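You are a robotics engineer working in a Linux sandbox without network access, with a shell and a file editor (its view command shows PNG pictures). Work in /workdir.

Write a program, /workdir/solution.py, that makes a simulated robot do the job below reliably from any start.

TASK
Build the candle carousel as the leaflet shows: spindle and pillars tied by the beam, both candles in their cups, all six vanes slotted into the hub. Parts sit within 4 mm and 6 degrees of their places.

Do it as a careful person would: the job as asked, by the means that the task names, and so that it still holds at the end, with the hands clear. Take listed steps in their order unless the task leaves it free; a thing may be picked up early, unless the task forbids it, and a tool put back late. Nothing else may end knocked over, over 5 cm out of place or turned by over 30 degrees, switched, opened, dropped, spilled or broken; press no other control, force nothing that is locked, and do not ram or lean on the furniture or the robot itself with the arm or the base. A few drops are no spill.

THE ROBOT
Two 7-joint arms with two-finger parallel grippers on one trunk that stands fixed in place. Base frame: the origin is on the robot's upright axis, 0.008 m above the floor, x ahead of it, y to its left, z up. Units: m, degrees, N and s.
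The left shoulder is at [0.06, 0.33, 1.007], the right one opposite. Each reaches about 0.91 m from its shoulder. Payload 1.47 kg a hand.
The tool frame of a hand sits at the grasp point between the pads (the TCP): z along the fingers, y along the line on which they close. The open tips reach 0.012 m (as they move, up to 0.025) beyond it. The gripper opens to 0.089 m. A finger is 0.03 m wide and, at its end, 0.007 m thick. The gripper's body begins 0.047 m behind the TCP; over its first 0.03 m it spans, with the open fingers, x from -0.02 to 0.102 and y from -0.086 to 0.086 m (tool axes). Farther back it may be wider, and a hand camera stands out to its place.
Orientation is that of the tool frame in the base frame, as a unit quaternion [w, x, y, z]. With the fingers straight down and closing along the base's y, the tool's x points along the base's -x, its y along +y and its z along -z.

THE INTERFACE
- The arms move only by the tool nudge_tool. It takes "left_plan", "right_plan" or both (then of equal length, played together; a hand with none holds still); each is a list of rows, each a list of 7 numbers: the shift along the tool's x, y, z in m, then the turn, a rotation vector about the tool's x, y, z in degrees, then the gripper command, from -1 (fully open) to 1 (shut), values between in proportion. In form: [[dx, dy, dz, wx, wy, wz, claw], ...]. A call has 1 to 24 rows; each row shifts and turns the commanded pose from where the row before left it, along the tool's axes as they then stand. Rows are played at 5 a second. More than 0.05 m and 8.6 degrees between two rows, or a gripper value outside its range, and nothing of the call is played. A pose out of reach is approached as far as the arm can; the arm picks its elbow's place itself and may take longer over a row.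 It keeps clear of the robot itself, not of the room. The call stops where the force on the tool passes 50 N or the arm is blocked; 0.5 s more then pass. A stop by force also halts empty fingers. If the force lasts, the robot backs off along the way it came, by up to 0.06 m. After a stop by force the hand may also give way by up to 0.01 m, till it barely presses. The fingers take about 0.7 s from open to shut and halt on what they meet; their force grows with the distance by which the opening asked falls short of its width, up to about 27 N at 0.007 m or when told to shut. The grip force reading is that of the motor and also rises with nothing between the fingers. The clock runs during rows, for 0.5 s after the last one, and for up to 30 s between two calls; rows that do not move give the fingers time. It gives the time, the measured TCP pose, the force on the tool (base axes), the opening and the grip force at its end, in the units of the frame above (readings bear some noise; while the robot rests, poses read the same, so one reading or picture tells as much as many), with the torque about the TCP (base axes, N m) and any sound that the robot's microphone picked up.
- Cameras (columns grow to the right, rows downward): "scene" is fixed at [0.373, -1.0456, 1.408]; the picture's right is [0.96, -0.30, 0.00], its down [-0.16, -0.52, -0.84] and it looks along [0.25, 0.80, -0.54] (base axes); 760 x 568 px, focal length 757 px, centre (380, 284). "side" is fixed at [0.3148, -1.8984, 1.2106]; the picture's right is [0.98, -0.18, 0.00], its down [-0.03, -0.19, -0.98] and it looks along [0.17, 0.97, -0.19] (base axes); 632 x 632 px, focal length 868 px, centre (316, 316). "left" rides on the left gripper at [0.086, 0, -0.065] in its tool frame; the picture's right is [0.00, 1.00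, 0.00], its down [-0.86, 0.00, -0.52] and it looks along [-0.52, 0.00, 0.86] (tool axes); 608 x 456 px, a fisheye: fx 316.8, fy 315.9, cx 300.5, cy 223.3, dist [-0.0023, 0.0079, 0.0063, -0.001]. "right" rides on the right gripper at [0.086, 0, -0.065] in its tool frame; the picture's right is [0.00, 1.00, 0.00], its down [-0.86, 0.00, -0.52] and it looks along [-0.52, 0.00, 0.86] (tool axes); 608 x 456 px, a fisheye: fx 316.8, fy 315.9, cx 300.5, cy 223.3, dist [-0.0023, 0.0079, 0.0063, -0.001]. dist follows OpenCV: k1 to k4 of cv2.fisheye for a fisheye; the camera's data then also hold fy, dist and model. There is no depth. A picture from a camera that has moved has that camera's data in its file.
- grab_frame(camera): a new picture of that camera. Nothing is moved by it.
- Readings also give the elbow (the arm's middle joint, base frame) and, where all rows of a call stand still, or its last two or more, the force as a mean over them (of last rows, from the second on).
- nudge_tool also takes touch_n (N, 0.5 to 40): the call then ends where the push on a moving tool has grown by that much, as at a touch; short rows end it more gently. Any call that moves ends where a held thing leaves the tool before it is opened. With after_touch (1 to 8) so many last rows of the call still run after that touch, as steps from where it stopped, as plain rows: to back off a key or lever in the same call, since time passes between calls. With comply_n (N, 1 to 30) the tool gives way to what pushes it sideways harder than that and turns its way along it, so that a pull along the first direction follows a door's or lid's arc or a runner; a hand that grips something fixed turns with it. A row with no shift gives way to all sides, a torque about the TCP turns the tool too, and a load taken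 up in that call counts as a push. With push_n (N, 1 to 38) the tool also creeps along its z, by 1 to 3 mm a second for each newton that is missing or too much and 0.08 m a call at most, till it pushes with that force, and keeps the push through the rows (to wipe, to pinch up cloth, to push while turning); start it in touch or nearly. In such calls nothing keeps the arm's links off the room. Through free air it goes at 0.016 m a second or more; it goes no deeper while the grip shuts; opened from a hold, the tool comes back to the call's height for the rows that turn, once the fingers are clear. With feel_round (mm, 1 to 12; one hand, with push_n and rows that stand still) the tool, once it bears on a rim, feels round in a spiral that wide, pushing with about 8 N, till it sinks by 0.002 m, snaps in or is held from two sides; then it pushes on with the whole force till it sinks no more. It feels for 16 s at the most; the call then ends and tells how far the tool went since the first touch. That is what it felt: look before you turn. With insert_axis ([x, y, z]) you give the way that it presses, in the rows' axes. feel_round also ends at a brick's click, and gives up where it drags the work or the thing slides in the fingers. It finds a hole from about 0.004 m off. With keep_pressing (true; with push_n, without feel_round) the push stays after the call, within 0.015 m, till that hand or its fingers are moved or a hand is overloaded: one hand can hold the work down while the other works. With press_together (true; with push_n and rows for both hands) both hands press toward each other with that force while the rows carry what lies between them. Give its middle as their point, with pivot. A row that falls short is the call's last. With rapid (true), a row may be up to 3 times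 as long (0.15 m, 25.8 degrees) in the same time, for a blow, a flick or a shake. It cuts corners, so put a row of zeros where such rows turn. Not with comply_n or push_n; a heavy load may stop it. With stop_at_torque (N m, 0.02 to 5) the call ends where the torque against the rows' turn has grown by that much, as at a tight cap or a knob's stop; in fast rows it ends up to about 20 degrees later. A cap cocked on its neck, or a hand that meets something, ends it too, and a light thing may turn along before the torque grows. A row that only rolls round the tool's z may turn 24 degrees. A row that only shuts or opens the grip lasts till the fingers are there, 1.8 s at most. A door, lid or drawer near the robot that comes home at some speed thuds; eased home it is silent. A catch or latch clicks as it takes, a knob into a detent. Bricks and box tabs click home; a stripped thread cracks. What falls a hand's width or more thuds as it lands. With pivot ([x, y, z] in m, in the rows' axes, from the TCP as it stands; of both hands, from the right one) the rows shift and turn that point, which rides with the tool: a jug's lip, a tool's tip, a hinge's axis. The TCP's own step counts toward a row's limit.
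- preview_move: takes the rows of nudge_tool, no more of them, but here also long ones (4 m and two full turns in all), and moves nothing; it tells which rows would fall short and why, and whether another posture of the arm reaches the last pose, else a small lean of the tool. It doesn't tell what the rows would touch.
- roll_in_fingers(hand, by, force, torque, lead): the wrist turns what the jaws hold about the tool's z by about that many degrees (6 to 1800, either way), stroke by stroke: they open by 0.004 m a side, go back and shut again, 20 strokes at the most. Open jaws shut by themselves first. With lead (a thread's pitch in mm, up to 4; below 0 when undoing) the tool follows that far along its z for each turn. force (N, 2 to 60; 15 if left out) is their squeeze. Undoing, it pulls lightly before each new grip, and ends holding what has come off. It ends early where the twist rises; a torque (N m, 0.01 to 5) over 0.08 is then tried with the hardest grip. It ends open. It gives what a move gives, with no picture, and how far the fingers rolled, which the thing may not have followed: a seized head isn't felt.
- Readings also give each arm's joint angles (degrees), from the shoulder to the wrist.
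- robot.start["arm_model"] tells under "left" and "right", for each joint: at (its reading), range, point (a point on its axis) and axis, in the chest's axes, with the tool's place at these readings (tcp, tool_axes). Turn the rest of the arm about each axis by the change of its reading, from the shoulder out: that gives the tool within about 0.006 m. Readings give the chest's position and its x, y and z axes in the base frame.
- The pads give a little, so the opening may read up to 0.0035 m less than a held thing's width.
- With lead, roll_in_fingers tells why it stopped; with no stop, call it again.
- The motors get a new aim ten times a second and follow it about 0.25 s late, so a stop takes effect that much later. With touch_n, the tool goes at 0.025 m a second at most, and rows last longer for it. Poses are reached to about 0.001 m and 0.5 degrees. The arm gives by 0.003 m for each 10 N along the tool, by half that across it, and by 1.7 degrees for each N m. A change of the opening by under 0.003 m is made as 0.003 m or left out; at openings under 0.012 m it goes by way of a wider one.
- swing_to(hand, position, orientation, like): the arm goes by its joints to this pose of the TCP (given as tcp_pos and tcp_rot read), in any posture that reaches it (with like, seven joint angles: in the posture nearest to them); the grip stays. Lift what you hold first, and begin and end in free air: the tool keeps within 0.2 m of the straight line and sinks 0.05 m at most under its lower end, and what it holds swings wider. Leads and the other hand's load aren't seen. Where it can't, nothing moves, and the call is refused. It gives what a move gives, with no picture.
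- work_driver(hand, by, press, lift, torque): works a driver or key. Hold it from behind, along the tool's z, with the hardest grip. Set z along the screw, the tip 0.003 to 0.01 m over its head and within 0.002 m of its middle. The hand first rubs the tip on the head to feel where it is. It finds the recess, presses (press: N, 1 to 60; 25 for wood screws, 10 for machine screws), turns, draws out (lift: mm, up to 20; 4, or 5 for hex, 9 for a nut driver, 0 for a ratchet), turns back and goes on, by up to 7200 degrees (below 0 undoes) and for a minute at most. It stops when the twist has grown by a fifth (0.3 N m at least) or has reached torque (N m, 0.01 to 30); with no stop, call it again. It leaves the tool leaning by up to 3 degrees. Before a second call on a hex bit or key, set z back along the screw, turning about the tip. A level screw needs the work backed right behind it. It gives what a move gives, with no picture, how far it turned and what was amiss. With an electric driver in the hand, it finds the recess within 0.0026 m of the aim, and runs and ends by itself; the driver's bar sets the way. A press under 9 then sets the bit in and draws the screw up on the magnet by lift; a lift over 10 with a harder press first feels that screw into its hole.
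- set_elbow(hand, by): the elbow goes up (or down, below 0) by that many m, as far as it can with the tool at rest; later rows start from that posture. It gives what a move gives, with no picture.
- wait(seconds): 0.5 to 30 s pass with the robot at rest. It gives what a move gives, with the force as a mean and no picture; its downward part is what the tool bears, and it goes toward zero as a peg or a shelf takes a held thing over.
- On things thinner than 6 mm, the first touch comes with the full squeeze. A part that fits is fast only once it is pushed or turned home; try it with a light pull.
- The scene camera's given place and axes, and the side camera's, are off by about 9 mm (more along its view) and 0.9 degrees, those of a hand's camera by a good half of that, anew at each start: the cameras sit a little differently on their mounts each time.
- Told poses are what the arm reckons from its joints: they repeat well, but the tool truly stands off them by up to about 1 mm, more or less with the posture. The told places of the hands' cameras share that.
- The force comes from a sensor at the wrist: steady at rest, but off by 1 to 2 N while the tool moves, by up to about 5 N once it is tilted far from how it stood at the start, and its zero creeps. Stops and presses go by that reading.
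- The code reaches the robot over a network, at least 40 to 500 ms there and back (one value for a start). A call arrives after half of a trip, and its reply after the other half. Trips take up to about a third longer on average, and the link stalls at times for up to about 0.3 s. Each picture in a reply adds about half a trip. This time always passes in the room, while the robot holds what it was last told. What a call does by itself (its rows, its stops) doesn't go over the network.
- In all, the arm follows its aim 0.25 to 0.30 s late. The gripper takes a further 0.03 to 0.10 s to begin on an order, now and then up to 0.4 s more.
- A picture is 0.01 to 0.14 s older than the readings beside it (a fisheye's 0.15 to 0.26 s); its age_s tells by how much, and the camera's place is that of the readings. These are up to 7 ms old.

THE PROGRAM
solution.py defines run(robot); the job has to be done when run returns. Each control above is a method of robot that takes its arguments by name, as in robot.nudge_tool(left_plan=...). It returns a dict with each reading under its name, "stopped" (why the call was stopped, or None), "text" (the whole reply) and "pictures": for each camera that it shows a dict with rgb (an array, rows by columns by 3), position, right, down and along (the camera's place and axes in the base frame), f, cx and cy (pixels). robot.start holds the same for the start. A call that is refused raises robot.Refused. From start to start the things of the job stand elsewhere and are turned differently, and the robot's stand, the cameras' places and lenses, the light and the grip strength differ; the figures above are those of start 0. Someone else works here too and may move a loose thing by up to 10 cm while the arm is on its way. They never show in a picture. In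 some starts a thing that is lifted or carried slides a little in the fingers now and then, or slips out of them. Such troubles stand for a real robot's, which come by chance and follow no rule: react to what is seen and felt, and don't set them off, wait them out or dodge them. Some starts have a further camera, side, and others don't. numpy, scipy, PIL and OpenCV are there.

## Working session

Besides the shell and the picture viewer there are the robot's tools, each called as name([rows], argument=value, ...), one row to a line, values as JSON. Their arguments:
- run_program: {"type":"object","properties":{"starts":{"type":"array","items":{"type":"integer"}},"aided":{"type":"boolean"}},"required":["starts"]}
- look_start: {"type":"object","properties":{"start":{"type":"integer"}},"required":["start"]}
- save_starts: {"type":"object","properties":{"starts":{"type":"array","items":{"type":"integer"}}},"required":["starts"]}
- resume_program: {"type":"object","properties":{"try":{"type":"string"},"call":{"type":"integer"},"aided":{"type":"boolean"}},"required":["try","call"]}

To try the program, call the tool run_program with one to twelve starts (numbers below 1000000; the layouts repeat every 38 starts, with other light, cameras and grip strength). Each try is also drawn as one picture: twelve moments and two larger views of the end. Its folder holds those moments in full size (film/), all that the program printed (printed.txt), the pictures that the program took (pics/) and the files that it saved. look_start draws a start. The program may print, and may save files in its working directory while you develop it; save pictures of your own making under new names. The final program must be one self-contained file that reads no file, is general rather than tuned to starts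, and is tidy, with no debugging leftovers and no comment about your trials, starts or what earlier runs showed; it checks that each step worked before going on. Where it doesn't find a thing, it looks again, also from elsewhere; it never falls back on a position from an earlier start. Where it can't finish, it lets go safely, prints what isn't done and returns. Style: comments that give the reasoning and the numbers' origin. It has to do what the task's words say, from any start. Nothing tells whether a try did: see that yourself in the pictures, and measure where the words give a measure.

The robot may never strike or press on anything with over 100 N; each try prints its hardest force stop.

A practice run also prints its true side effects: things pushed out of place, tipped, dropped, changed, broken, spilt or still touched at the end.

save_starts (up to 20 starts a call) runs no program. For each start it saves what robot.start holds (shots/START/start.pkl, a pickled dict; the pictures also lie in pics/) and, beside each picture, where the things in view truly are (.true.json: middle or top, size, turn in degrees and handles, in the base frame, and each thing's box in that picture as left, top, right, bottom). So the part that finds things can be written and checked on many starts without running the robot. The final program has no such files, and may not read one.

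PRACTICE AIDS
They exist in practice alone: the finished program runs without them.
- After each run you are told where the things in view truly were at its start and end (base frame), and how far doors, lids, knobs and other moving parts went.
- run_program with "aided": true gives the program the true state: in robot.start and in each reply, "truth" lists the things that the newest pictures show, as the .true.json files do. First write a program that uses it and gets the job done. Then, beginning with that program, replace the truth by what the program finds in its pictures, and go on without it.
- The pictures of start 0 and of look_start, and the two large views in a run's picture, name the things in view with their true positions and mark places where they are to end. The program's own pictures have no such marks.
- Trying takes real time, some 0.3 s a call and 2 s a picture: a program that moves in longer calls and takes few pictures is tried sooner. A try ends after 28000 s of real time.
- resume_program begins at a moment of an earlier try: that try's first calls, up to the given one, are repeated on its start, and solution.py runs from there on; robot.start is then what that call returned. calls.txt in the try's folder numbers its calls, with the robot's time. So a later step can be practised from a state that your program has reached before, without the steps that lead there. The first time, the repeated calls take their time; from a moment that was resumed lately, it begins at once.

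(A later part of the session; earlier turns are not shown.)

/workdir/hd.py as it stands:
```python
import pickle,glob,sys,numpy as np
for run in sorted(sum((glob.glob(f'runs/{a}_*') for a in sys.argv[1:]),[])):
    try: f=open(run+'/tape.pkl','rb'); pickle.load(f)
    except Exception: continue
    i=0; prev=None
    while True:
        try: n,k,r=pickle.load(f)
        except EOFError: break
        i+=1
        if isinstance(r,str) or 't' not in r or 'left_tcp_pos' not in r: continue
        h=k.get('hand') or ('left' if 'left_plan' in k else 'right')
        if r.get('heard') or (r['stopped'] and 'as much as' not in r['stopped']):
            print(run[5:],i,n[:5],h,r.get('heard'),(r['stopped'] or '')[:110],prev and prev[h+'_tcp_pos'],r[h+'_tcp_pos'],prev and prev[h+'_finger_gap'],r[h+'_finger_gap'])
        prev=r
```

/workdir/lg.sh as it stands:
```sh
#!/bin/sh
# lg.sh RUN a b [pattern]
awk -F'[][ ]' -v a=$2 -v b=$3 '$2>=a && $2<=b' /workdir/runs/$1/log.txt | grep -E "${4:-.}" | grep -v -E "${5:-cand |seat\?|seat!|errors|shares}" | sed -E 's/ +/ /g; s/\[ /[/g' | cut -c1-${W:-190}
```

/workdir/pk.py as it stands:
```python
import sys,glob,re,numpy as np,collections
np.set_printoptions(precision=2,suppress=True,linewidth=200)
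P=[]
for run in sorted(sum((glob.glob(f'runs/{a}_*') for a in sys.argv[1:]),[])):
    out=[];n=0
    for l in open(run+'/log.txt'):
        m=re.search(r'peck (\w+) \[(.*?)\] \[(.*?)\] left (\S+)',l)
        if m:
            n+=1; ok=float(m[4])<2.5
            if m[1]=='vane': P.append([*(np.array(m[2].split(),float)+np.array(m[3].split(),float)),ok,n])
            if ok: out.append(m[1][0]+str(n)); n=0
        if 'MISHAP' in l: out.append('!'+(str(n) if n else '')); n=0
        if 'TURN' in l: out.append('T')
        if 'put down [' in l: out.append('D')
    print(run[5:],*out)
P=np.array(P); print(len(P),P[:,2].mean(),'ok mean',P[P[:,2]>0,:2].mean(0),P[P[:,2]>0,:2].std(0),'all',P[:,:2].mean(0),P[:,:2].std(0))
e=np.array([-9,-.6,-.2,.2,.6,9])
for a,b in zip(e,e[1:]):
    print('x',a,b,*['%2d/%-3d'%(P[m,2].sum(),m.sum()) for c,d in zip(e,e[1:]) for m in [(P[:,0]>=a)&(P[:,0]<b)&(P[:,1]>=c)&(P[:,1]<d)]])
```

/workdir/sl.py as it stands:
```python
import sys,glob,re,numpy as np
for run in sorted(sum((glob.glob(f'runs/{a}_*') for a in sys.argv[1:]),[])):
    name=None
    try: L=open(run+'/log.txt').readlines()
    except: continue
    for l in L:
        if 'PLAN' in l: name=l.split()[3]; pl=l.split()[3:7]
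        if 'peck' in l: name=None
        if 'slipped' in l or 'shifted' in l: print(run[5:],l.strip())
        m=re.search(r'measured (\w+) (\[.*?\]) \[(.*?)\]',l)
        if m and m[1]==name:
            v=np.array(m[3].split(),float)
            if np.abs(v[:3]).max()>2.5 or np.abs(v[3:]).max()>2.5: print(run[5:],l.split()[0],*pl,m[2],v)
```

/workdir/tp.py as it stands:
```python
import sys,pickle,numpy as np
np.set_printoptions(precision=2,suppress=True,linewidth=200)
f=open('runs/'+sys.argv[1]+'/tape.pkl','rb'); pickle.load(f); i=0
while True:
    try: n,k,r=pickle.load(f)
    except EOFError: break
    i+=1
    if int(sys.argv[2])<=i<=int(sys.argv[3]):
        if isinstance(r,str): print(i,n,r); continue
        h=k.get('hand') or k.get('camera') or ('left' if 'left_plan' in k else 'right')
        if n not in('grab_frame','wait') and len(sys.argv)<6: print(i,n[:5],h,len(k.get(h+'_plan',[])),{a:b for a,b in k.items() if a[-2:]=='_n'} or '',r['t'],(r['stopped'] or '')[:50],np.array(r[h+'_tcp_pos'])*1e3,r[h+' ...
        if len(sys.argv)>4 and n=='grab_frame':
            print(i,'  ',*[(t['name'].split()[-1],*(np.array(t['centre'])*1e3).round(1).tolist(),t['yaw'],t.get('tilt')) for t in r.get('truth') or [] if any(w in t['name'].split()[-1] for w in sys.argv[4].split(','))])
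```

run_program(starts=[6,11,17,18,19,20,21,22,23,24,25,26], aided=true)

```text
start 6: the program ran to its end; ended at 1168 s after 638 calls; force stops 0; side effects: none; picture: runs/023_start6/film.png
truly, at the start (base frame, m): carousel base middle [0.412, 0.004, 0.766], turned 157.0 degrees; carousel spindle middle [0.767, 0.309, 0.847], turned 38.0 degrees; carousel pillar middle [0.714, 0.186, 0.84], turned -10.0 degrees; carousel candle middle [0.699, 0.098, 0.788], turned -10.0 degrees; carousel pillar middle [0.707, 0.142, 0.84], turned -10.0 degrees; carousel candle middle [0.691, 0.053, 0.788], turned -10.0 degrees; carousel beam middle [0.531, 0.26, 0.754], turned 44.0 degrees; carousel hub middle [0.36, -0.305, 0.758], turned -31.0 degrees; carousel vane middle [0.613, -0.227, 0.766], turned 156.0 degrees; carousel vane middle [0.594, -0.269, 0.766], turned 156.0 degrees; carousel vane middle [0.576, -0.311, 0.766], turned 156.0 degrees; carousel vane middle [0.557, -0.353, 0.766], turned 156.0 degrees; carousel vane middle [0.539, -0.395, 0.766], turned 156.0 degrees; carousel vane middle [0.411, -0.545, 0.754], turned 64.0 degrees; vane rail middle [0.619, -0.355, 0.76], turned 156.0 degrees
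truly, at the end (base frame, m): carousel base middle [0.412, 0.004, 0.766], turned 157.0 degrees; carousel spindle middle [0.412, 0.004, 0.867], turned -16.0 degrees; carousel pillar middle [0.349, 0.03, 0.851], turned -107.0 degrees; carousel candle middle [0.44, 0.069, 0.803], turned 102.0 degrees; carousel pillar middle [0.475, -0.022, 0.851], turned 57.0 degrees; carousel candle middle [0.384, -0.062, 0.803], turned 162.0 degrees; carousel beam middle [0.412, 0.004, 0.928], turned -23.0 degrees; carousel hub middle [0.411, 0.004, 0.962], turned -144.0 degrees; carousel vane middle [0.354, 0.03, 0.965], turned 156.0 degrees; carousel vane middle [0.417, -0.059, 0.966], turned -84.0 degrees; carousel vane middle [0.36, -0.033, 0.965], turned -144.0 degrees; carousel vane middle [0.469, -0.022, 0.966], turned -24.0 degrees; carousel vane middle [0.404, 0.067, 0.966], turned 96.0 degrees; carousel vane middle [0.462, 0.041, 0.966], turned 36.0 degrees
The carousel is built.

start 11: the program ran to its end; ended at 1526 s after 720 calls; force stops 0; side effects: none; picture: runs/023_start11/film.png
truly, at the start (base frame, m): carousel base middle [0.581, -0.04, 0.759], turned -81.0 degrees; carousel spindle middle [0.42, 0.43, 0.84], turned 5.0 degrees; carousel pillar middle [0.656, 0.249, 0.833], turned -8.0 degrees; carousel candle middle [0.643, 0.16, 0.781], turned -8.0 degrees; carousel pillar middle [0.65, 0.205, 0.833], turned -8.0 degrees; carousel candle middle [0.637, 0.116, 0.781], turned -8.0 degrees; carousel beam middle [0.412, 0.192, 0.747], turned 178.0 degrees; carousel hub middle [0.472, -0.228, 0.751], turned -84.0 degrees; carousel vane middle [0.603, -0.221, 0.758], turned 169.0 degrees; carousel vane middle [0.594, -0.266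, 0.758], turned 169.0 degrees; carousel vane middle [0.586, -0.312, 0.758], turned 169.0 degrees; carousel vane middle [0.577, -0.357, 0.758], turned 169.0 degrees; carousel vane middle [0.568, -0.402, 0.758], turned 169.0 degrees; carousel vane middle [0.375, -0.47, 0.747], turned 147.0 degrees; vane rail middle [0.637, -0.345, 0.753], turned 169.0 degrees; candle carousel leaflet middle [0.864, -0.238, 0.873], turned -85.0 degrees
truly, at the end (base frame, m): carousel base middle [0.581, -0.04, 0.759], turned -81.0 degrees; carousel spindle middle [0.581, -0.041, 0.86], turned -140.0 degrees; carousel pillar middle [0.571, 0.027, 0.844], turned -21.0 degrees; carousel candle middle [0.511, -0.051, 0.796], turned -29.0 degrees; carousel pillar middle [0.592, -0.107, 0.844], turned -51.0 degrees; carousel candle middle [0.651, -0.029, 0.796], turned 165.0 degrees; carousel beam middle [0.582, -0.04, 0.921], turned -81.0 degrees; carousel hub middle [0.581, -0.041, 0.955], turned -81.0 degrees; carousel vane middle [0.533, -0.081, 0.958], turned -141.0 degrees; carousel vane middle [0.64, -0.064, 0.958], turned -21.0 degrees; carousel vane middle [0.63, -0.002, 0.958], turned 39.0 degrees; carousel vane middle [0.591, -0.103, 0.958], turned -81.0 degrees; carousel vane middle [0.523, -0.019, 0.958], turned 159.0 degrees; carousel vane middle [0.571, 0.021, 0.959], turned 99.0 degrees
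The carousel is built.

start 17: the program ran to its end; ended at 1032 s after 555 calls; force stops 0; side effects: none; picture: runs/023_start17/film.png
truly, at the start (base frame, m): carousel base middle [0.421, -0.051, 0.763], turned -7.0 degrees; carousel spindle middle [0.694, 0.373, 0.844], turned -70.0 degrees; carousel pillar middle [0.728, 0.109, 0.837], turned -21.0 degrees; carousel candle middle [0.696, 0.025, 0.785], turned -21.0 degrees; carousel pillar middle [0.712, 0.067, 0.837], turned -21.0 degrees; carousel candle middle [0.68, -0.017, 0.785], turned -21.0 degrees; carousel beam middle [0.543, 0.209, 0.75], turned 111.0 degrees; carousel hub middle [0.384, -0.372, 0.755], turned 71.0 degrees; carousel vane middle [0.562, -0.144, 0.751], turned -102.0 degrees; carousel vane middle [0.351, -0.261, 0.751], turned -153.0 degrees; carousel vane middle [0.546, -0.371, 0.762], turned 177.0 degrees; carousel vane middle [0.544, -0.417, 0.762], turned 177.0 degrees; carousel vane middle [0.542, -0.463, 0.762], turned 177.0 degrees; carousel vane middle [0.389, -0.567, 0.751], turned -110.0 degrees; vane rail middle [0.602, -0.397, 0.757], turned 177.0 degrees; carousel parts block middle [0.723, 0.095, 0.755], turned -111.0 degrees
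truly, at the end (base frame, m): carousel base middle [0.421, -0.051, 0.763], turned -7.0 degrees; carousel spindle middle [0.421, -0.051, 0.864], turned -151.0 degrees; carousel pillar middle [0.354, -0.042, 0.848], turned 31.0 degrees; carousel candle middle [0.43, 0.02, 0.8], turned -57.0 degrees; carousel pillar middle [0.489, -0.059, 0.848], turned 48.0 degrees; carousel candle middle [0.412, -0.121, 0.8], turned 47.0 degrees; carousel beam middle [0.422, -0.05, 0.924], turned 172.0 degrees; carousel hub middle [0.421, -0.051, 0.959], turned -8.0 degrees; carousel vane middle [0.398, 0.007, 0.962], turned 112.0 degrees; carousel vane middle [0.382, -0.101, 0.962], turned -128.0 degrees; carousel vane middle [0.445, -0.109, 0.962], turned -68.0 degrees; carousel vane middle [0.46, -0.002, 0.962], turned 52.0 degrees; carousel vane middle [0.359, -0.042, 0.962], turned 172.0 degrees; carousel vane middle [0.484, -0.06, 0.962], turned -8.0 degrees; vane rail middle [0.603, -0.395, 0.757], turned 177.0 degrees
The carousel is built.

start 18: the program ran to its end; ended at 1427 s after 626 calls; force stops 0; side effects: none; picture: runs/023_start18/film.png
truly, at the start (base frame, m): carousel base middle [0.587, -0.047, 0.759], turned -6.0 degrees; carousel spindle middle [0.701, 0.47, 0.84], turned -176.0 degrees; carousel pillar middle [0.679, 0.234, 0.833], turned -30.0 degrees; carousel candle middle [0.633, 0.157, 0.781], turned -30.0 degrees; carousel pillar middle [0.656, 0.196, 0.833], turned -30.0 degrees; carousel candle middle [0.61, 0.118, 0.781], turned -30.0 degrees; carousel beam middle [0.487, 0.396, 0.747], turned -3.0 degrees; carousel hub middle [0.418, -0.113, 0.751], turned 59.0 degrees; carousel vane middle [0.66, -0.191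, 0.758], turned 173.0 degrees; carousel vane middle [0.654, -0.236, 0.758], turned 173.0 degrees; carousel vane middle [0.649, -0.282, 0.758], turned 173.0 degrees; carousel vane middle [0.431, -0.281, 0.747], turned 79.0 degrees; carousel vane middle [0.638, -0.373, 0.758], turned 173.0 degrees; carousel vane middle [0.514, -0.444, 0.747], turned 144.0 degrees; vane rail middle [0.703, -0.312, 0.753], turned 173.0 degrees; carousel parts block middle [0.671, 0.222, 0.752], turned -120.0 degrees
truly, at the end (base frame, m): carousel base middle [0.587, -0.047, 0.759], turned -6.0 degrees; carousel spindle middle [0.587, -0.047, 0.86], turned 112.0 degrees; carousel pillar middle [0.52, -0.04, 0.844], turned -51.0 degrees; carousel candle middle [0.58, -0.117, 0.796], turned -36.0 degrees; carousel pillar middle [0.655, -0.054, 0.844], turned 39.0 degrees; carousel candle middle [0.594, 0.024, 0.796], turned -51.0 degrees; carousel beam middle [0.588, -0.046, 0.921], turned -5.0 degrees; carousel hub middle [0.587, -0.047, 0.955], turned -67.0 degrees; carousel vane middle [0.549, -0.097, 0.958], turned -126.0 degrees; carousel vane middle [0.524, -0.04, 0.958], turned 174.0 degrees; carousel vane middle [0.624, 0.004, 0.959], turned 53.0 degrees; carousel vane middle [0.649, -0.054, 0.959], turned -7.0 degrees; carousel vane middle [0.612, -0.105, 0.959], turned -66.0 degrees; carousel vane middle [0.562, 0.011, 0.958], turned 113.0 degrees
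The carousel is built.

start 19: the program ran to its end; ended at 1349 s after 673 calls; force stops 0; side effects: none; picture: runs/023_start19/film.png
truly, at the start (base frame, m): carousel base middle [0.555, 0.074, 0.76], turned -115.0 degrees; carousel spindle middle [0.635, 0.59, 0.841], turned -41.0 degrees; carousel pillar middle [0.583, 0.414, 0.834], turned -12.0 degrees; carousel candle middle [0.565, 0.326, 0.782], turned -12.0 degrees; carousel pillar middle [0.574, 0.37, 0.834], turned -12.0 degrees; carousel candle middle [0.556, 0.282, 0.782], turned -12.0 degrees; carousel beam middle [0.406, 0.297, 0.748], turned 130.0 degrees; carousel hub middle [0.427, -0.237, 0.752], turned -13.0 degrees; carousel vane middle [0.61, -0.109, 0.759], turned -180.0 degrees; carousel vane middle [0.61, -0.155, 0.759], turned -180.0 degrees; carousel vane middle [0.61, -0.201, 0.759], turned -180.0 degrees; carousel vane middle [0.61, -0.247, 0.759], turned -180.0 degrees; carousel vane middle [0.508, -0.274, 0.748], turned 90.0 degrees; carousel vane middle [0.61, -0.339, 0.759], turned -180.0 degrees; carousel parts block middle [0.58, 0.399, 0.753], turned -102.0 degrees
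truly, at the end (base frame, m): carousel base middle [0.555, 0.074, 0.76], turned -115.0 degrees; carousel spindle middle [0.554, 0.074, 0.861], turned 104.0 degrees; carousel pillar middle [0.526, 0.012, 0.845], turned -37.0 degrees; carousel candle middle [0.49, 0.103, 0.797], turned -37.0 degrees; carousel pillar middle [0.583, 0.136, 0.845], turned 141.0 degrees; carousel candle middle [0.619, 0.044, 0.797], turned 128.0 degrees; carousel beam middle [0.555, 0.074, 0.922], turned 65.0 degrees; carousel hub middle [0.554, 0.074, 0.956], turned 5.0 degrees; carousel vane middle [0.527, 0.017, 0.959], turned -115.0 degrees; carousel vane middle [0.617, 0.079, 0.96], turned 5.0 degrees; carousel vane middle [0.518, 0.126, 0.959], turned 125.0 degrees; carousel vane middle [0.491, 0.069, 0.959], turned -175.0 degrees; carousel vane middle [0.59, 0.022, 0.96], turned -55.0 degrees; carousel vane middle [0.581, 0.131, 0.959], turned 65.0 degrees; carousel parts block middle [0.58, 0.4, 0.753], turned -102.0 degrees
The carousel is built.

start 20: the program ran to its end; ended at 1064 s after 549 calls; force stops 0; side effects: none; picture: runs/023_start20/film.png
truly, at the start (base frame, m): carousel base middle [0.43, 0.109, 0.756], turned 114.0 degrees; carousel spindle middle [0.741, 0.339, 0.837], turned 80.0 degrees; carousel pillar middle [0.68, 0.262, 0.83], turned -16.0 degrees; carousel candle middle [0.655, 0.176, 0.778], turned -16.0 degrees; carousel pillar middle [0.667, 0.219, 0.83], turned -16.0 degrees; carousel candle middle [0.642, 0.132, 0.778], turned -16.0 degrees; carousel beam middle [0.433, 0.346, 0.744], turned -117.0 degrees; carousel hub middle [0.439, -0.191, 0.748], turned 81.0 degrees; carousel vane middle [0.493, -0.094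, 0.744], turned -165.0 degrees; carousel vane middle [0.618, -0.193, 0.755], turned -174.0 degrees; carousel vane middle [0.622, -0.239, 0.755], turned -174.0 degrees; carousel vane middle [0.446, -0.284, 0.744], turned -169.0 degrees; carousel vane middle [0.512, -0.344, 0.744], turned -149.0 degrees; carousel vane middle [0.472, -0.469, 0.744], turned 162.0 degrees; carousel parts block middle [0.675, 0.248, 0.749], turned -106.0 degrees; vane rail middle [0.681, -0.256, 0.75], turned -174.0 degrees
truly, at the end (base frame, m): carousel base middle [0.43, 0.109, 0.756], turned 114.0 degrees; carousel spindle middle [0.431, 0.108, 0.857], turned -48.0 degrees; carousel pillar middle [0.403, 0.171, 0.841], turned -7.0 degrees; carousel candle middle [0.495, 0.138, 0.793], turned -127.0 degrees; carousel pillar middle [0.458, 0.047, 0.841], turned -23.0 degrees; carousel candle middle [0.366, 0.08, 0.793], turned 158.0 degrees; carousel beam middle [0.431, 0.109, 0.918], turned -66.0 degrees; carousel hub middle [0.432, 0.108, 0.952], turned 174.0 degrees; carousel vane middle [0.458, 0.051, 0.955], turned -66.0 degrees; carousel vane middle [0.47, 0.159, 0.955], turned 54.0 degrees; carousel vane middle [0.37, 0.115, 0.956], turned 174.0 degrees; carousel vane middle [0.407, 0.166, 0.956], turned 114.0 degrees; carousel vane middle [0.395, 0.057, 0.956], turned -126.0 degrees; carousel vane middle [0.495, 0.102, 0.954], turned -6.0 degrees
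The carousel is built.

start 21: the program ran to its end; ended at 2149 s after 1494 calls; force stops 0; side effects: none; picture: runs/023_start21/film.png
truly, at the start (base frame, m): carousel base middle [0.486, 0.064, 0.758], turned 172.0 degrees; carousel spindle middle [0.501, 0.509, 0.826], turned 143.0 degrees; carousel pillar middle [0.596, 0.391, 0.832], turned 3.0 degrees; carousel candle middle [0.6, 0.302, 0.78], turned 3.0 degrees; carousel pillar middle [0.598, 0.347, 0.832], turned 3.0 degrees; carousel candle middle [0.602, 0.257, 0.78], turned 3.0 degrees; carousel beam middle [0.413, 0.283, 0.745], turned 138.0 degrees; carousel hub middle [0.405, -0.125, 0.75], turned 27.0 degrees; carousel vane middle [0.578, -0.102, 0.757], turned 177.0 degrees; carousel vane middle [0.576, -0.148, 0.757], turned 177.0 degrees; carousel vane middle [0.574, -0.194, 0.757], turned 177.0 degrees; carousel vane middle [0.571, -0.24, 0.757], turned 177.0 degrees; carousel vane middle [0.569, -0.286, 0.757], turned 177.0 degrees; carousel vane middle [0.505, -0.396, 0.746], turned -107.0 degrees; vane rail middle [0.629, -0.22, 0.752], turned 177.0 degrees; carousel parts block middle [0.596, 0.376, 0.75], turned -87.0 degrees
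truly, at the end (base frame, m): carousel base middle [0.486, 0.064, 0.758], turned 172.0 degrees; carousel spindle middle [0.485, 0.065, 0.859], turned -36.0 degrees; carousel pillar middle [0.553, 0.054, 0.843], turned -35.0 degrees; carousel candle middle [0.476, -0.006, 0.795], turned 69.0 degrees; carousel pillar middle [0.418, 0.074, 0.843], turned -5.0 degrees; carousel candle middle [0.496, 0.134, 0.795], turned 144.0 degrees; carousel beam middle [0.486, 0.065, 0.919], turned 172.0 degrees; carousel hub middle [0.485, 0.066, 0.954], turned -137.0 degrees; carousel vane middle [0.578, -0.103, 0.757], turned 178.0 degrees; carousel vane middle [0.425, 0.084, 0.954], turned 164.0 degrees; carousel vane middle [0.545, 0.048, 0.96], turned -17.0 degrees; carousel vane middle [0.47, 0.127, 0.953], turned 103.0 degrees; carousel vane middle [0.439, 0.023, 0.958], turned -136.0 degrees; carousel vane middle [0.53, 0.11, 0.956], turned 43.0 degrees

    yield from chunks
    yield buf + _floatstr(value)
                ~~~~~~~~~^^^^^^^
RecursionError: maximum recursion depth exceeded

start 22: the program ran to its end; ended at 1417 s after 774 calls; force stops 0; side effects: none; picture: runs/023_start22/film.png
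truly, at the start (base frame, m): carousel base middle [0.627, -0.093, 0.76], turned -97.0 degrees; carousel spindle middle [0.528, 0.423, 0.841], turned -57.0 degrees; carousel pillar middle [0.714, 0.202, 0.834], turned 18.0 degrees; carousel candle middle [0.742, 0.116, 0.782], turned 18.0 degrees; carousel pillar middle [0.728, 0.159, 0.834], turned 18.0 degrees; carousel candle middle [0.756, 0.074, 0.782], turned 18.0 degrees; carousel beam middle [0.528, 0.165, 0.748], turned 49.0 degrees; carousel hub middle [0.434, -0.255, 0.752], turned -15.0 degrees; carousel vane middle [0.677, -0.261, 0.759], turned 162.0 degrees; carousel vane middle [0.663, -0.304, 0.759], turned 162.0 degrees; carousel vane middle [0.649, -0.348, 0.759], turned 162.0 degrees; carousel vane middle [0.634, -0.392, 0.759], turned 162.0 degrees; carousel vane middle [0.516, -0.408, 0.748], turned 147.0 degrees; carousel vane middle [0.416, -0.589, 0.748], turned -146.0 degrees; carousel parts block middle [0.718, 0.188, 0.753], turned -72.0 degrees; vane rail middle [0.696, -0.388, 0.754], turned 162.0 degrees
truly, at the end (base frame, m): carousel base middle [0.627, -0.093, 0.76], turned -97.0 degrees; carousel spindle middle [0.627, -0.093, 0.861], turned -105.0 degrees; carousel pillar middle [0.636, -0.026, 0.845], turned 71.0 degrees; carousel candle middle [0.697, -0.102, 0.797], turned 115.0 degrees; carousel pillar middle [0.618, -0.16, 0.845], turned 100.0 degrees; carousel candle middle [0.557, -0.084, 0.797], turned -2.0 degrees; carousel beam middle [0.627, -0.094, 0.922], turned 83.0 degrees; carousel hub middle [0.627, -0.092, 0.956], turned -97.0 degrees; carousel vane middle [0.569, -0.117, 0.959], turned -157.0 degrees; carousel vane middle [0.634, -0.03, 0.959], turned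 83.0 degrees; carousel vane middle [0.685, -0.068, 0.959], turned 23.0 degrees; carousel vane middle [0.576, -0.055, 0.959], turned 143.0 degrees; carousel vane middle [0.62, -0.155, 0.96], turned -97.0 degrees; carousel vane middle [0.677, -0.13, 0.96], turned -37.0 degrees
The carousel is built.

start 23: the program ran to its end; ended at 1410 s after 679 calls; force stops 0; side effects: none; picture: runs/023_start23/film.png
truly, at the start (base frame, m): carousel base middle [0.642, -0.041, 0.761], turned -2.0 degrees; carousel spindle middle [0.545, 0.395, 0.83], turned 97.0 degrees; carousel pillar middle [0.643, 0.322, 0.835], turned 9.0 degrees; carousel candle middle [0.658, 0.233, 0.783], turned 9.0 degrees; carousel pillar middle [0.651, 0.277, 0.835], turned 9.0 degrees; carousel candle middle [0.665, 0.189, 0.783], turned 9.0 degrees; carousel beam middle [0.426, 0.299, 0.748], turned 122.0 degrees; carousel hub middle [0.419, 0.01, 0.753], turned 85.0 degrees; carousel vane middle [0.433, -0.091, 0.749], turned 136.0 degrees; carousel vane middle [0.56, -0.246, 0.76], turned -171.0 degrees; carousel vane middle [0.567, -0.291, 0.76], turned -171.0 degrees; carousel vane middle [0.574, -0.336, 0.76], turned -171.0 degrees; carousel vane middle [0.581, -0.382, 0.76], turned -171.0 degrees; carousel vane middle [0.439, -0.43, 0.749], turned 97.0 degrees; vane rail middle [0.627, -0.305, 0.755], turned -171.0 degrees; carousel parts block middle [0.646, 0.307, 0.753], turned -81.0 degrees
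truly, at the end (base frame, m): carousel base middle [0.642, -0.041, 0.761], turned -2.0 degrees; carousel spindle middle [0.643, -0.042, 0.862], turned 49.0 degrees; carousel pillar middle [0.574, -0.039, 0.846], turned -22.0 degrees; carousel candle middle [0.644, 0.03, 0.798], turned -10.0 degrees; carousel pillar middle [0.71, -0.043, 0.846], turned -168.0 degrees; carousel candle middle [0.64, -0.112, 0.798], turned -23.0 degrees; carousel beam middle [0.643, -0.041, 0.922], turned 178.0 degrees; carousel hub middle [0.644, -0.043, 0.957], turned 178.0 degrees; carousel vane middle [0.611, -0.096, 0.96], turned -122.0 degrees; carousel vane middle [0.707, -0.045, 0.959], turned -2.0 degrees; carousel vane middle [0.614, 0.013, 0.961], turned 118.0 degrees; carousel vane middle [0.677, 0.011, 0.96], turned 58.0 degrees; carousel vane middle [0.674, -0.098, 0.959], turned -62.0 degrees; carousel vane middle [0.581, -0.041, 0.961], turned 178.0 degrees
The carousel is built.

start 24: the program ran to its end; ended at 1133 s after 618 calls; force stops 0; side effects: none; picture: runs/023_start24/film.png
truly, at the start (base frame, m): carousel base middle [0.682, 0.046, 0.755], turned -178.0 degrees; carousel spindle middle [0.782, 0.402, 0.836], turned -137.0 degrees; carousel pillar middle [0.678, 0.376, 0.829], turned 2.0 degrees; carousel candle middle [0.68, 0.286, 0.777], turned 2.0 degrees; carousel pillar middle [0.679, 0.331, 0.829], turned 2.0 degrees; carousel candle middle [0.681, 0.241, 0.777], turned 2.0 degrees; carousel beam middle [0.514, 0.404, 0.743], turned -45.0 degrees; carousel hub middle [0.498, -0.137, 0.747], turned -49.0 degrees; carousel vane middle [0.778, -0.142, 0.754], turned 163.0 degrees; carousel vane middle [0.764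, -0.186, 0.754], turned 163.0 degrees; carousel vane middle [0.751, -0.229, 0.754], turned 163.0 degrees; carousel vane middle [0.737, -0.273, 0.754], turned 163.0 degrees; carousel vane middle [0.582, -0.294, 0.743], turned 72.0 degrees; carousel vane middle [0.71, -0.361, 0.754], turned 163.0 degrees; carousel parts block middle [0.678, 0.361, 0.748], turned -88.0 degrees
truly, at the end (base frame, m): carousel base middle [0.681, 0.045, 0.755], turned -179.0 degrees; carousel spindle middle [0.681, 0.045, 0.856], turned 170.0 degrees; carousel pillar middle [0.749, 0.047, 0.84], turned 4.0 degrees; carousel candle middle [0.679, 0.116, 0.792], turned -27.0 degrees; carousel pillar middle [0.613, 0.044, 0.84], turned -27.0 degrees; carousel candle middle [0.683, -0.025, 0.792], turned 63.0 degrees; carousel beam middle [0.681, 0.045, 0.917], turned 1.0 degrees; carousel hub middle [0.68, 0.044, 0.951], turned -57.0 degrees; carousel vane middle [0.709, 0.1, 0.955], turned 63.0 degrees; carousel vane middle [0.617, 0.041, 0.954], turned -177.0 degrees; carousel vane middle [0.652, -0.012, 0.954], turned -117.0 degrees; carousel vane middle [0.743, 0.048, 0.955], turned 3.0 degrees; carousel vane middle [0.646, 0.097, 0.955], turned 123.0 degrees; carousel vane middle [0.715, -0.008, 0.955], turned -57.0 degrees
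The carousel is built.

start 25: the program ran to its end; ended at 1759 s after 824 calls; force stops 0; side effects: none; picture: runs/023_start25/film.png
truly, at the start (base frame, m): carousel base middle [0.539, -0.033, 0.75], turned 180.0 degrees; carousel spindle middle [0.752, 0.396, 0.831], turned 134.0 degrees; carousel pillar middle [0.593, 0.258, 0.824], turned 10.0 degrees; carousel candle middle [0.609, 0.17, 0.772], turned 10.0 degrees; carousel pillar middle [0.601, 0.214, 0.824], turned 10.0 degrees; carousel candle middle [0.617, 0.125, 0.772], turned 10.0 degrees; carousel beam middle [0.41, 0.179, 0.737], turned 10.0 degrees; carousel hub middle [0.435, -0.308, 0.742], turned -147.0 degrees; carousel vane middle [0.58, -0.208, 0.749], turned -175.0 degrees; carousel vane middle [0.584, -0.254, 0.749], turned -175.0 degrees; carousel vane middle [0.588, -0.3, 0.749], turned -175.0 degrees; carousel vane middle [0.592, -0.421, 0.738], turned -87.0 degrees; carousel vane middle [0.448, -0.406, 0.738], turned 151.0 degrees; carousel vane middle [0.493, -0.556, 0.738], turned -147.0 degrees; vane rail middle [0.647, -0.318, 0.744], turned -175.0 degrees
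truly, at the end (base frame, m): carousel base middle [0.539, -0.033, 0.75], turned 180.0 degrees; carousel spindle middle [0.54, -0.033, 0.851], turned 82.0 degrees; carousel pillar middle [0.471, -0.033, 0.835], turned -21.0 degrees; carousel candle middle [0.539, 0.037, 0.787], turned -5.0 degrees; carousel pillar middle [0.607, -0.033, 0.835], turned 42.0 degrees; carousel candle middle [0.539, -0.104, 0.787], turned 100.0 degrees; carousel beam middle [0.539, -0.033, 0.911], turned 0.0 degrees; carousel hub middle [0.54, -0.033, 0.946], turned 59.0 degrees; carousel vane middle [0.603, -0.035, 0.949], turned -1.0 degrees; carousel vane middle [0.508, -0.087, 0.949], turned -121.0 degrees; carousel vane middle [0.51, 0.022, 0.949], turned 119.0 degrees; carousel vane middle [0.573, 0.021, 0.949], turned 59.0 degrees; carousel vane middle [0.477, -0.032, 0.95], turned 179.0 degrees; carousel vane middle [0.571, -0.088, 0.949], turned -61.0 degrees
The carousel is built.

start 26: the program ran to its end; ended at 1062 s after 595 calls; force stops 0; side effects: none; picture: runs/023_start26/film.png
truly, at the start (base frame, m): carousel base middle [0.441, 0.043, 0.755], turned -126.0 degrees; carousel spindle middle [0.736, 0.445, 0.836], turned 75.0 degrees; carousel pillar middle [0.71, 0.186, 0.829], turned -18.0 degrees; carousel candle middle [0.683, 0.101, 0.777], turned -18.0 degrees; carousel pillar middle [0.697, 0.144, 0.829], turned -18.0 degrees; carousel candle middle [0.669, 0.058, 0.777], turned -18.0 degrees; carousel beam middle [0.576, 0.332, 0.742], turned 108.0 degrees; carousel hub middle [0.496, -0.259, 0.747], turned 35.0 degrees; carousel vane middle [0.626, -0.198, 0.754], turned 167.0 degrees; carousel vane middle [0.616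, -0.242, 0.754], turned 167.0 degrees; carousel vane middle [0.605, -0.287, 0.754], turned 167.0 degrees; carousel vane middle [0.595, -0.332, 0.754], turned 167.0 degrees; carousel vane middle [0.585, -0.377, 0.754], turned 167.0 degrees; carousel vane middle [0.44, -0.478, 0.742], turned -4.0 degrees; carousel parts block middle [0.706, 0.172, 0.747], turned -108.0 degrees
truly, at the end (base frame, m): carousel base middle [0.441, 0.043, 0.755], turned -126.0 degrees; carousel spindle middle [0.441, 0.043, 0.856], turned 25.0 degrees; carousel pillar middle [0.401, -0.012, 0.84], turned 36.0 degrees; carousel candle middle [0.384, 0.085, 0.792], turned -8.0 degrees; carousel pillar middle [0.481, 0.098, 0.84], turned -128.0 degrees; carousel candle middle [0.498, 0.002, 0.792], turned 111.0 degrees; carousel beam middle [0.441, 0.043, 0.916], turned 54.0 degrees; carousel hub middle [0.441, 0.042, 0.951], turned 52.0 degrees; carousel vane middle [0.378, 0.05, 0.954], turned 172.0 degrees; carousel vane middle [0.403, -0.008, 0.953], turned -128.0 degrees; carousel vane middle [0.503, 0.034, 0.954], turned -7.0 degrees; carousel vane middle [0.479, 0.092, 0.954], turned 52.0 degrees; carousel vane middle [0.465, -0.016, 0.953], turned -68.0 degrees; carousel vane middle [0.417, 0.1, 0.954], turned 112.0 degrees
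The carousel is built.
```

```bash
cd /workdir; grep -E 'MISHAP|STOP|INSPECT' runs/023_*/log.txt | cut -c6-200; python3 pk.py 023 | grep start | cut -c1-200; W=200 ./lg.sh 023_start21 0 2000 'PLAN|TURN|REFUSED' | tail -4; python3 hd.py 023 | head -20; python3 sl.py 023 | head -20
```

```text
023_start11/log.txt:[256 539s] MISHAP beam 1 of 1 the beam is not where it was
023_start11/log.txt:[457 971s] right STOP None 12.3 14.7
023_start11/log.txt:[459 974s] MISHAP vane 3 of 6 the arm fell short
023_start18/log.txt:[364 843s] right STOP None 13.7 16.2
023_start18/log.txt:[366 847s] MISHAP vane 3 of 6 the arm fell short
023_start19/log.txt:[37 82s] MISHAP spindle 1 of 1 the spindle slid far in the left hand
023_start21/log.txt:[514 1095s] left STOP None 5.6 6.6
023_start21/log.txt:[516 1099s] MISHAP vane 6 of 6 the arm fell short
023_start22/log.txt:[214 395s] MISHAP beam 1 of 1 the fingers shut to 0.0 mm on the beam
023_start22/log.txt:[257 471s] MISHAP beam 1 of 1 the beam slipped out of the right hand
023_start22/log.txt:[475 866s] right STOP None 11.1 14.1
023_start22/log.txt:[477 869s] MISHAP vane 3 of 6 the arm fell short
023_start23/log.txt:[232 474s] MISHAP beam 1 of 1 the beam slipped out of the right hand
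023_start25/log.txt:[408 889s] right STOP None 19.7 24.8
023_start25/log.txt:[410 893s] MISHAP vane 3 of 6 the arm fell short
023_start25/log.txt:[527 1148s] right STOP None 4.4 0.4
023_start25/log.txt:[527 1148s] MISHAP vane 4 of 6 the arm fell short
023_start11 s2 p1 p5 c2 c1 ! b1 b1 h1 v1 v2 T ! v1 v1 v1 D T v1 T
023_start17 s1 p1 p1 c3 c1 b1 b1 h1 v1 v1 T v1 v1 v1 T v1 T
023_start18 s1 p1 p1 c1 c1 b1 b1 h1 v1 v2 T ! v1 v1 v1 T T T T v1 T
023_start19 ! D s1 p1 p5 c6 c1 b1 b1 h1 v1 v1 T v1 v2 T T v1 T v1
023_start20 s1 p2 p1 c2 c1 b1 b1 h1 v1 v1 v1 v1 v1 T v1 T
023_start21 s1 p1 p1 c1 c1 b1 b1 h1 v4 v1 v1 v1 v1 T !
023_start22 s1 p1 p1 c1 c1 ! ! b1 b1 h1 v2 v1 T ! v1 v1 v1 v1 T T v1 T T
023_start23 s1 p3 p1 c2 c3 ! b1 b1 h1 v1 T v1 T v1 v3 v4 T T v1 T
023_start24 s1 p3 p2 c1 c1 b1 b1 h1 v1 T v1 T T v1 v1 T v1 T T v1
023_start25 s1 p1 p7 c1 c2 b1 b1 h1 v3 v1 T ! T v1 v1 ! v1 T v4 D v1 T T T
023_start26 s1 p1 p4 p1 c1 c1 b1 b1 h1 v1 v2 v1 v1 v2 T v1 T
023_start6 s1 p1 p4 c1 c1 b1 b4 b1 h1 v1 v1 v1 v1 v3 T T T v1 T
[435 908s] PLAN vane right 1.15 42 [30. 36. 5. 129. 52. -36. -20.] True [37. -4. 1. 132. 56. 24. -77.]
[445 942s] REFUSED swing_to it found no way there; nothing moved
[468 980s] PLAN vane right 1.11 42 [-26. 45. -0. 97. 41. 85. -110.] True [62. 31. 0. 78. -39. 88. 122.]
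[501 1056s] TURN left 1.5 42 -130
023_start22 257 swing right thud stopped (right hand): the held thing left the tool; the commanded pose is now the measured one [0.4276, 0.1784, 0.996] [0.5048, 0.1079, 1.0066] 0.0239 0.0
023_start23 232 swing right None stopped (right hand): the held thing left the tool; the commanded pose is now the measured one [0.4261, 0.2992, 0.8155] [0.5221, 0.2111, 0.8857] 0.024 0.0
023_start11 [52 spindle left 0.09 30 ['0.71 107', '0.78 61', '0.86 75'] [ 3.41  0.29  0.    0.15 -1.47  0.  ]
023_start11 [360 hub right 0.16 0 ['0.94 47', '0.84 54', '0.89 106'] [-0.29 -0.05 -5.46  0.06  0.15 -0.24]
023_start11 [427 vane right 0.77 42 ['0.56 49', '0.91 84', '0.67 21'] [ 0.3   0.33 -0.97  0.46  4.02 -0.17]
023_start17 [150 candle left 0.33 60 ['0.88 29', '0.83 45', '0.79 11'] [-2.32  0.36  3.56  0.13  0.32 -0.  ]
023_start17 [389 vane right 0.75 42 ['0.78 70', '0.91 86', '0.69 13'] [-0.77 -0.11 -0.24  0.14  2.71 -0.13]
023_start18 [185 candle right 0.2 60 ['0.75 21', '0.90 26', '0.67 12'] [-1.11 -0.19  2.52 -0.16  0.53 -0.  ]
023_start18 [459 vane left 1.12 42 ['0.65 49', '0.90 84', '0.83 15'] [ 1.07 -0.22 -5.32 -0.05 -1.05  0.85]
023_start18 [493 vane right 1.11 35 ['0.79 55', '0.90 77', '0.72 22'] [-2.08 -0.04 -2.99  0.31  0.14  0.11]
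023_start19 [489 vane right 0.76 42 ['0.91 74', '0.77 83', '0.80 22'] [-0.64  0.06 -0.02  0.16  4.98  0.21]
023_start19 [639 vane right 1.16 42 ['0.92 45', '0.89 81', '0.50 17'] [-0.51  0.28  0.96  0.24  2.54 -0.07]
023_start20 [416 vane right 1.17 42 ['0.85 83', '0.84 88', '0.80 22'] [-1.69 -0.27 -2.49 -0.02  5.37  0.04]
023_start20 [455 vane right 1.31 42 ['0.94 68', '0.89 71', '0.78 20'] [-0.83  0.26 -2.7   0.15  0.05 -0.24]
023_start20 [497 vane right 1.35 35 ['0.86 54', '0.84 76', '0.79 21'] [-1.    0.18 -2.92 -0.19 -0.16 -0.37]
023_start21 [491 vane right 1.11 42 ['0.84 78', '0.73 67', '0.83 21'] [-1.93 -0.1  -3.03 -0.1  -0.44  0.27]
023_start22 [50 spindle left 0.02 30 ['0.71 108', '0.70 71', '0.86 75'] [ 1.15  0.24 -2.59  0.17 -0.26  0.  ]
023_start22 [257 471s] MISHAP beam 1 of 1 the beam slipped out of the right hand
023_start22 [531 vane right 0.9 35 ['0.90 84', '0.81 72', '0.68 38'] [-2.04  0.02 -1.82  0.31  8.28 -0.12]
023_start22 [578 vane right 1.19 35 ['0.95 76', '0.91 73', '0.87 28'] [ 0.4   0.05 -1.78  0.03  3.56 -0.09]
023_start23 [232 474s] MISHAP beam 1 of 1 the beam slipped out of the right hand
023_start23 [339 hub left 0.26 20 ['0.77 53', '0.92 36', '0.95 107'] [ 0.56  0.37 -0.87  1.85 -3.4   0.04]
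```

```bash
cd /workdir && for a in "11 455 458" "18 362 365" "21 510 523" "25 406 409" "25 524 527"; do set -- $a; echo == $1; W=120 ./lg.sh 023_start$1 $(($2-12)) $3 'TURN|PLAN'; python3 tp.py 023_start$1 $2 $3 | cut -c1-170; done;  python3 tp.py 023_start21 1490 1494 | cut -c1-170
```

```text
== 11
[445 930s] TURN right 2.56 42 -130
455 nudge right 1  959.6  [564.4 -82.5 981.9] [0.9, -1.3, 0.1] 12.1 [7, 25, -3, 96, -120, -52, 80] 
456 nudge right 24 {'touch_n': 6} 965.4  [540.4 -59.  981.9] [-0.1, -1.7, 0.3] 12.1 [74, 8, -47, 112, -171, -15, 177] 
457 nudge right 24 {'touch_n': 6} 971.0  [535.5 -34.4 981.1] [-1.0, -1.5, 2.3] 12.1 [88, 95, -124, 102, -88, -77, 175] 
458 nudge right 1  972.2  [535.3 -34.4 979.9] [-1.1, -1.1, 0.3] 18.0 [88, 95, -124, 102, -88, -76, 175] 
== 18
[353 801s] TURN right 2.32 42 -130
362 nudge right 1  830.8  [568.9 -90.  982. ] [-0.2, -0.4, -0.3] 12.0 [5, 25, -1, 96, -121, -50, 79] 
363 nudge right 24 {'touch_n': 6} 837.4  [544.  -65.6 981.9] [-0.2, 0.1, 0.0] 12.0 [81, 9, -55, 112, -170, -15, 176] 
364 nudge right 24 {'touch_n': 6} 843.2  [539.9 -40.1 982.4] [-0.3, 0.2, 3.0] 12.0 [89, 93, -122, 102, -91, -74, 175] 
365 nudge right 1  844.6  [540.8 -40.9 980.8] [0.0, -0.1, 0.2] 17.9 [89, 93, -121, 101, -91, -74, 176] 
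== 21
[501 1056s] TURN left 1.5 42 -130
511 nudge left 14 {'touch_n': 4} 1082.7  [439.9  56.  978.9] [-0.8, 1.2, 1.4] 18.1 [59, 11, 5, 119, 116, -53, -65] 
512 nudge left 1  1083.9  [439.6  56.1 979.2] [-1.0, 1.1, 1.4] 12.0 [59, 11, 5, 120, 116, -53, -65] 
513 nudge left 24 {'touch_n': 6} 1089.6  [446.7  90.2 979.2] [-1.0, 0.6, 2.4] 12.0 [67, -18, -20, 143, 110, -14, -106] 
514 nudge left 24 {'touch_n': 6} 1095.3  [472.4 109.3 979.2] [-0.8, 0.4, 3.0] 12.0 [145, -106, -49, 120, 92, -85, -175] 
515 nudge left 1  1096.5  [472.4 109.3 979.1] [-0.8, 0.2, 1.4] 18.1 [145, -106, -49, 120, 92, -85, -175] 
516 nudge left 6  1098.6  [ 462.4  149.3 1016.1] [-0.7, 0.0, 1.6] 18.1 [146, -107, -39, 120, 95, -94, -175] 
517 swing left 0  1105.1  [ 610.   243.4 1164. ] [-1.0, 0.8, 2.0] 18.1 [76, -38, -61, 128, 53, 12, -80] 
518 swing left 0  1107.2  [ 622.5  300.9 1372.3] [-1.1, 1.3, 2.4] 18.1 [50, -24, -44, 109, 106, 28, -116] 
519 swing left 0  1109.3  [ 568.4  340.3 1474.3] [-1.1, 1.5, 2.7] 18.1 [57, -36, -41, 104, 102, 16, -120] 
520 swing left 0  1110.4  [ 562.5  390.6 1487.5] [-1.6, 1.1, 2.2] 18.1 [53, -36, -42, 103, 105, 18, -117] 
521 swing left 0  1111.7  [ 561.1  415.  1489. ] [-0.7, 2.3, 2.9] 18.1 [51, -36, -43, 102, 105, 19, -115] 
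522 swing left 0  1112.8  [ 561.8  425.9 1488.8] [-0.8, 2.1, 2.7] 18.1 [51, -36, -44, 102, 106, 20, -115] 
523 swing left 0  1114.7  [ 563.4  429.1 1486.6] [-1.1, 1.9, 2.6] 18.1 [51, -36, -45, 102, 105, 20, -114] 
== 25
[397 847s] TURN right 1.45 42 -130
406 nudge right 1  876.5  [514.8 -71.5 973.3] [-0.5, -0.1, 1.3] 12.0 [10, 10, -2, 118, -114, -37, 78] 
407 nudge right 24 {'touch_n': 6} 883.5  [495.  -44.7 972.9] [0.0, 0.0, 2.3] 12.0 [115, 46, -104, 125, -102, -35, 134] 
408 nudge right 24 {'touch_n': 6} 889.2  [493.7 -26.8 973.1] [0.3, 0.1, 2.0] 12.0 [96, 96, -123, 107, -93, -76, 175] 
409 nudge right 1  890.5  [493.7 -26.8 973. ] [0.5, 0.1, 0.5] 18.0 [96, 96, -123, 107, -93, -76, 175] 
== 25
527 nudge right 5  1148.5  [521.2   8.7 988.2] [0.7, 0.5, 5.7] 12.0 [48, 30, 1, 76, -29, 89, 118] 
1490 swing left 0  2144.0  [ 565.4  431.9 1486.8] [-1.0, 2.1, 3.0] 18.1 [50, -35, -45, 102, 106, 21, -113] 
1491 swing left 0  2145.1  [ 565.4  431.9 1486.8] [-1.1, 2.0, 3.1] 18.1 [50, -35, -45, 102, 106, 21, -113] 
1492 swing left 0  2146.2  [ 565.4  431.8 1486.8] [-1.0, 2.1, 2.9] 18.1 [50, -35, -45, 102, 106, 21, -113] 
1493 swing left 0  2147.3  [ 565.4  431.9 1486.8] [-1.2, 2.0, 2.9] 18.1 [50, -35, -45, 102, 106, 21, -113] 
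1494 swing left 0  2148.4  [ 565.4  431.9 1486.8] [-1.1, 2.1, 3.0] 18.1 [50, -35, -45, 102, 106, 21, -113] 
```

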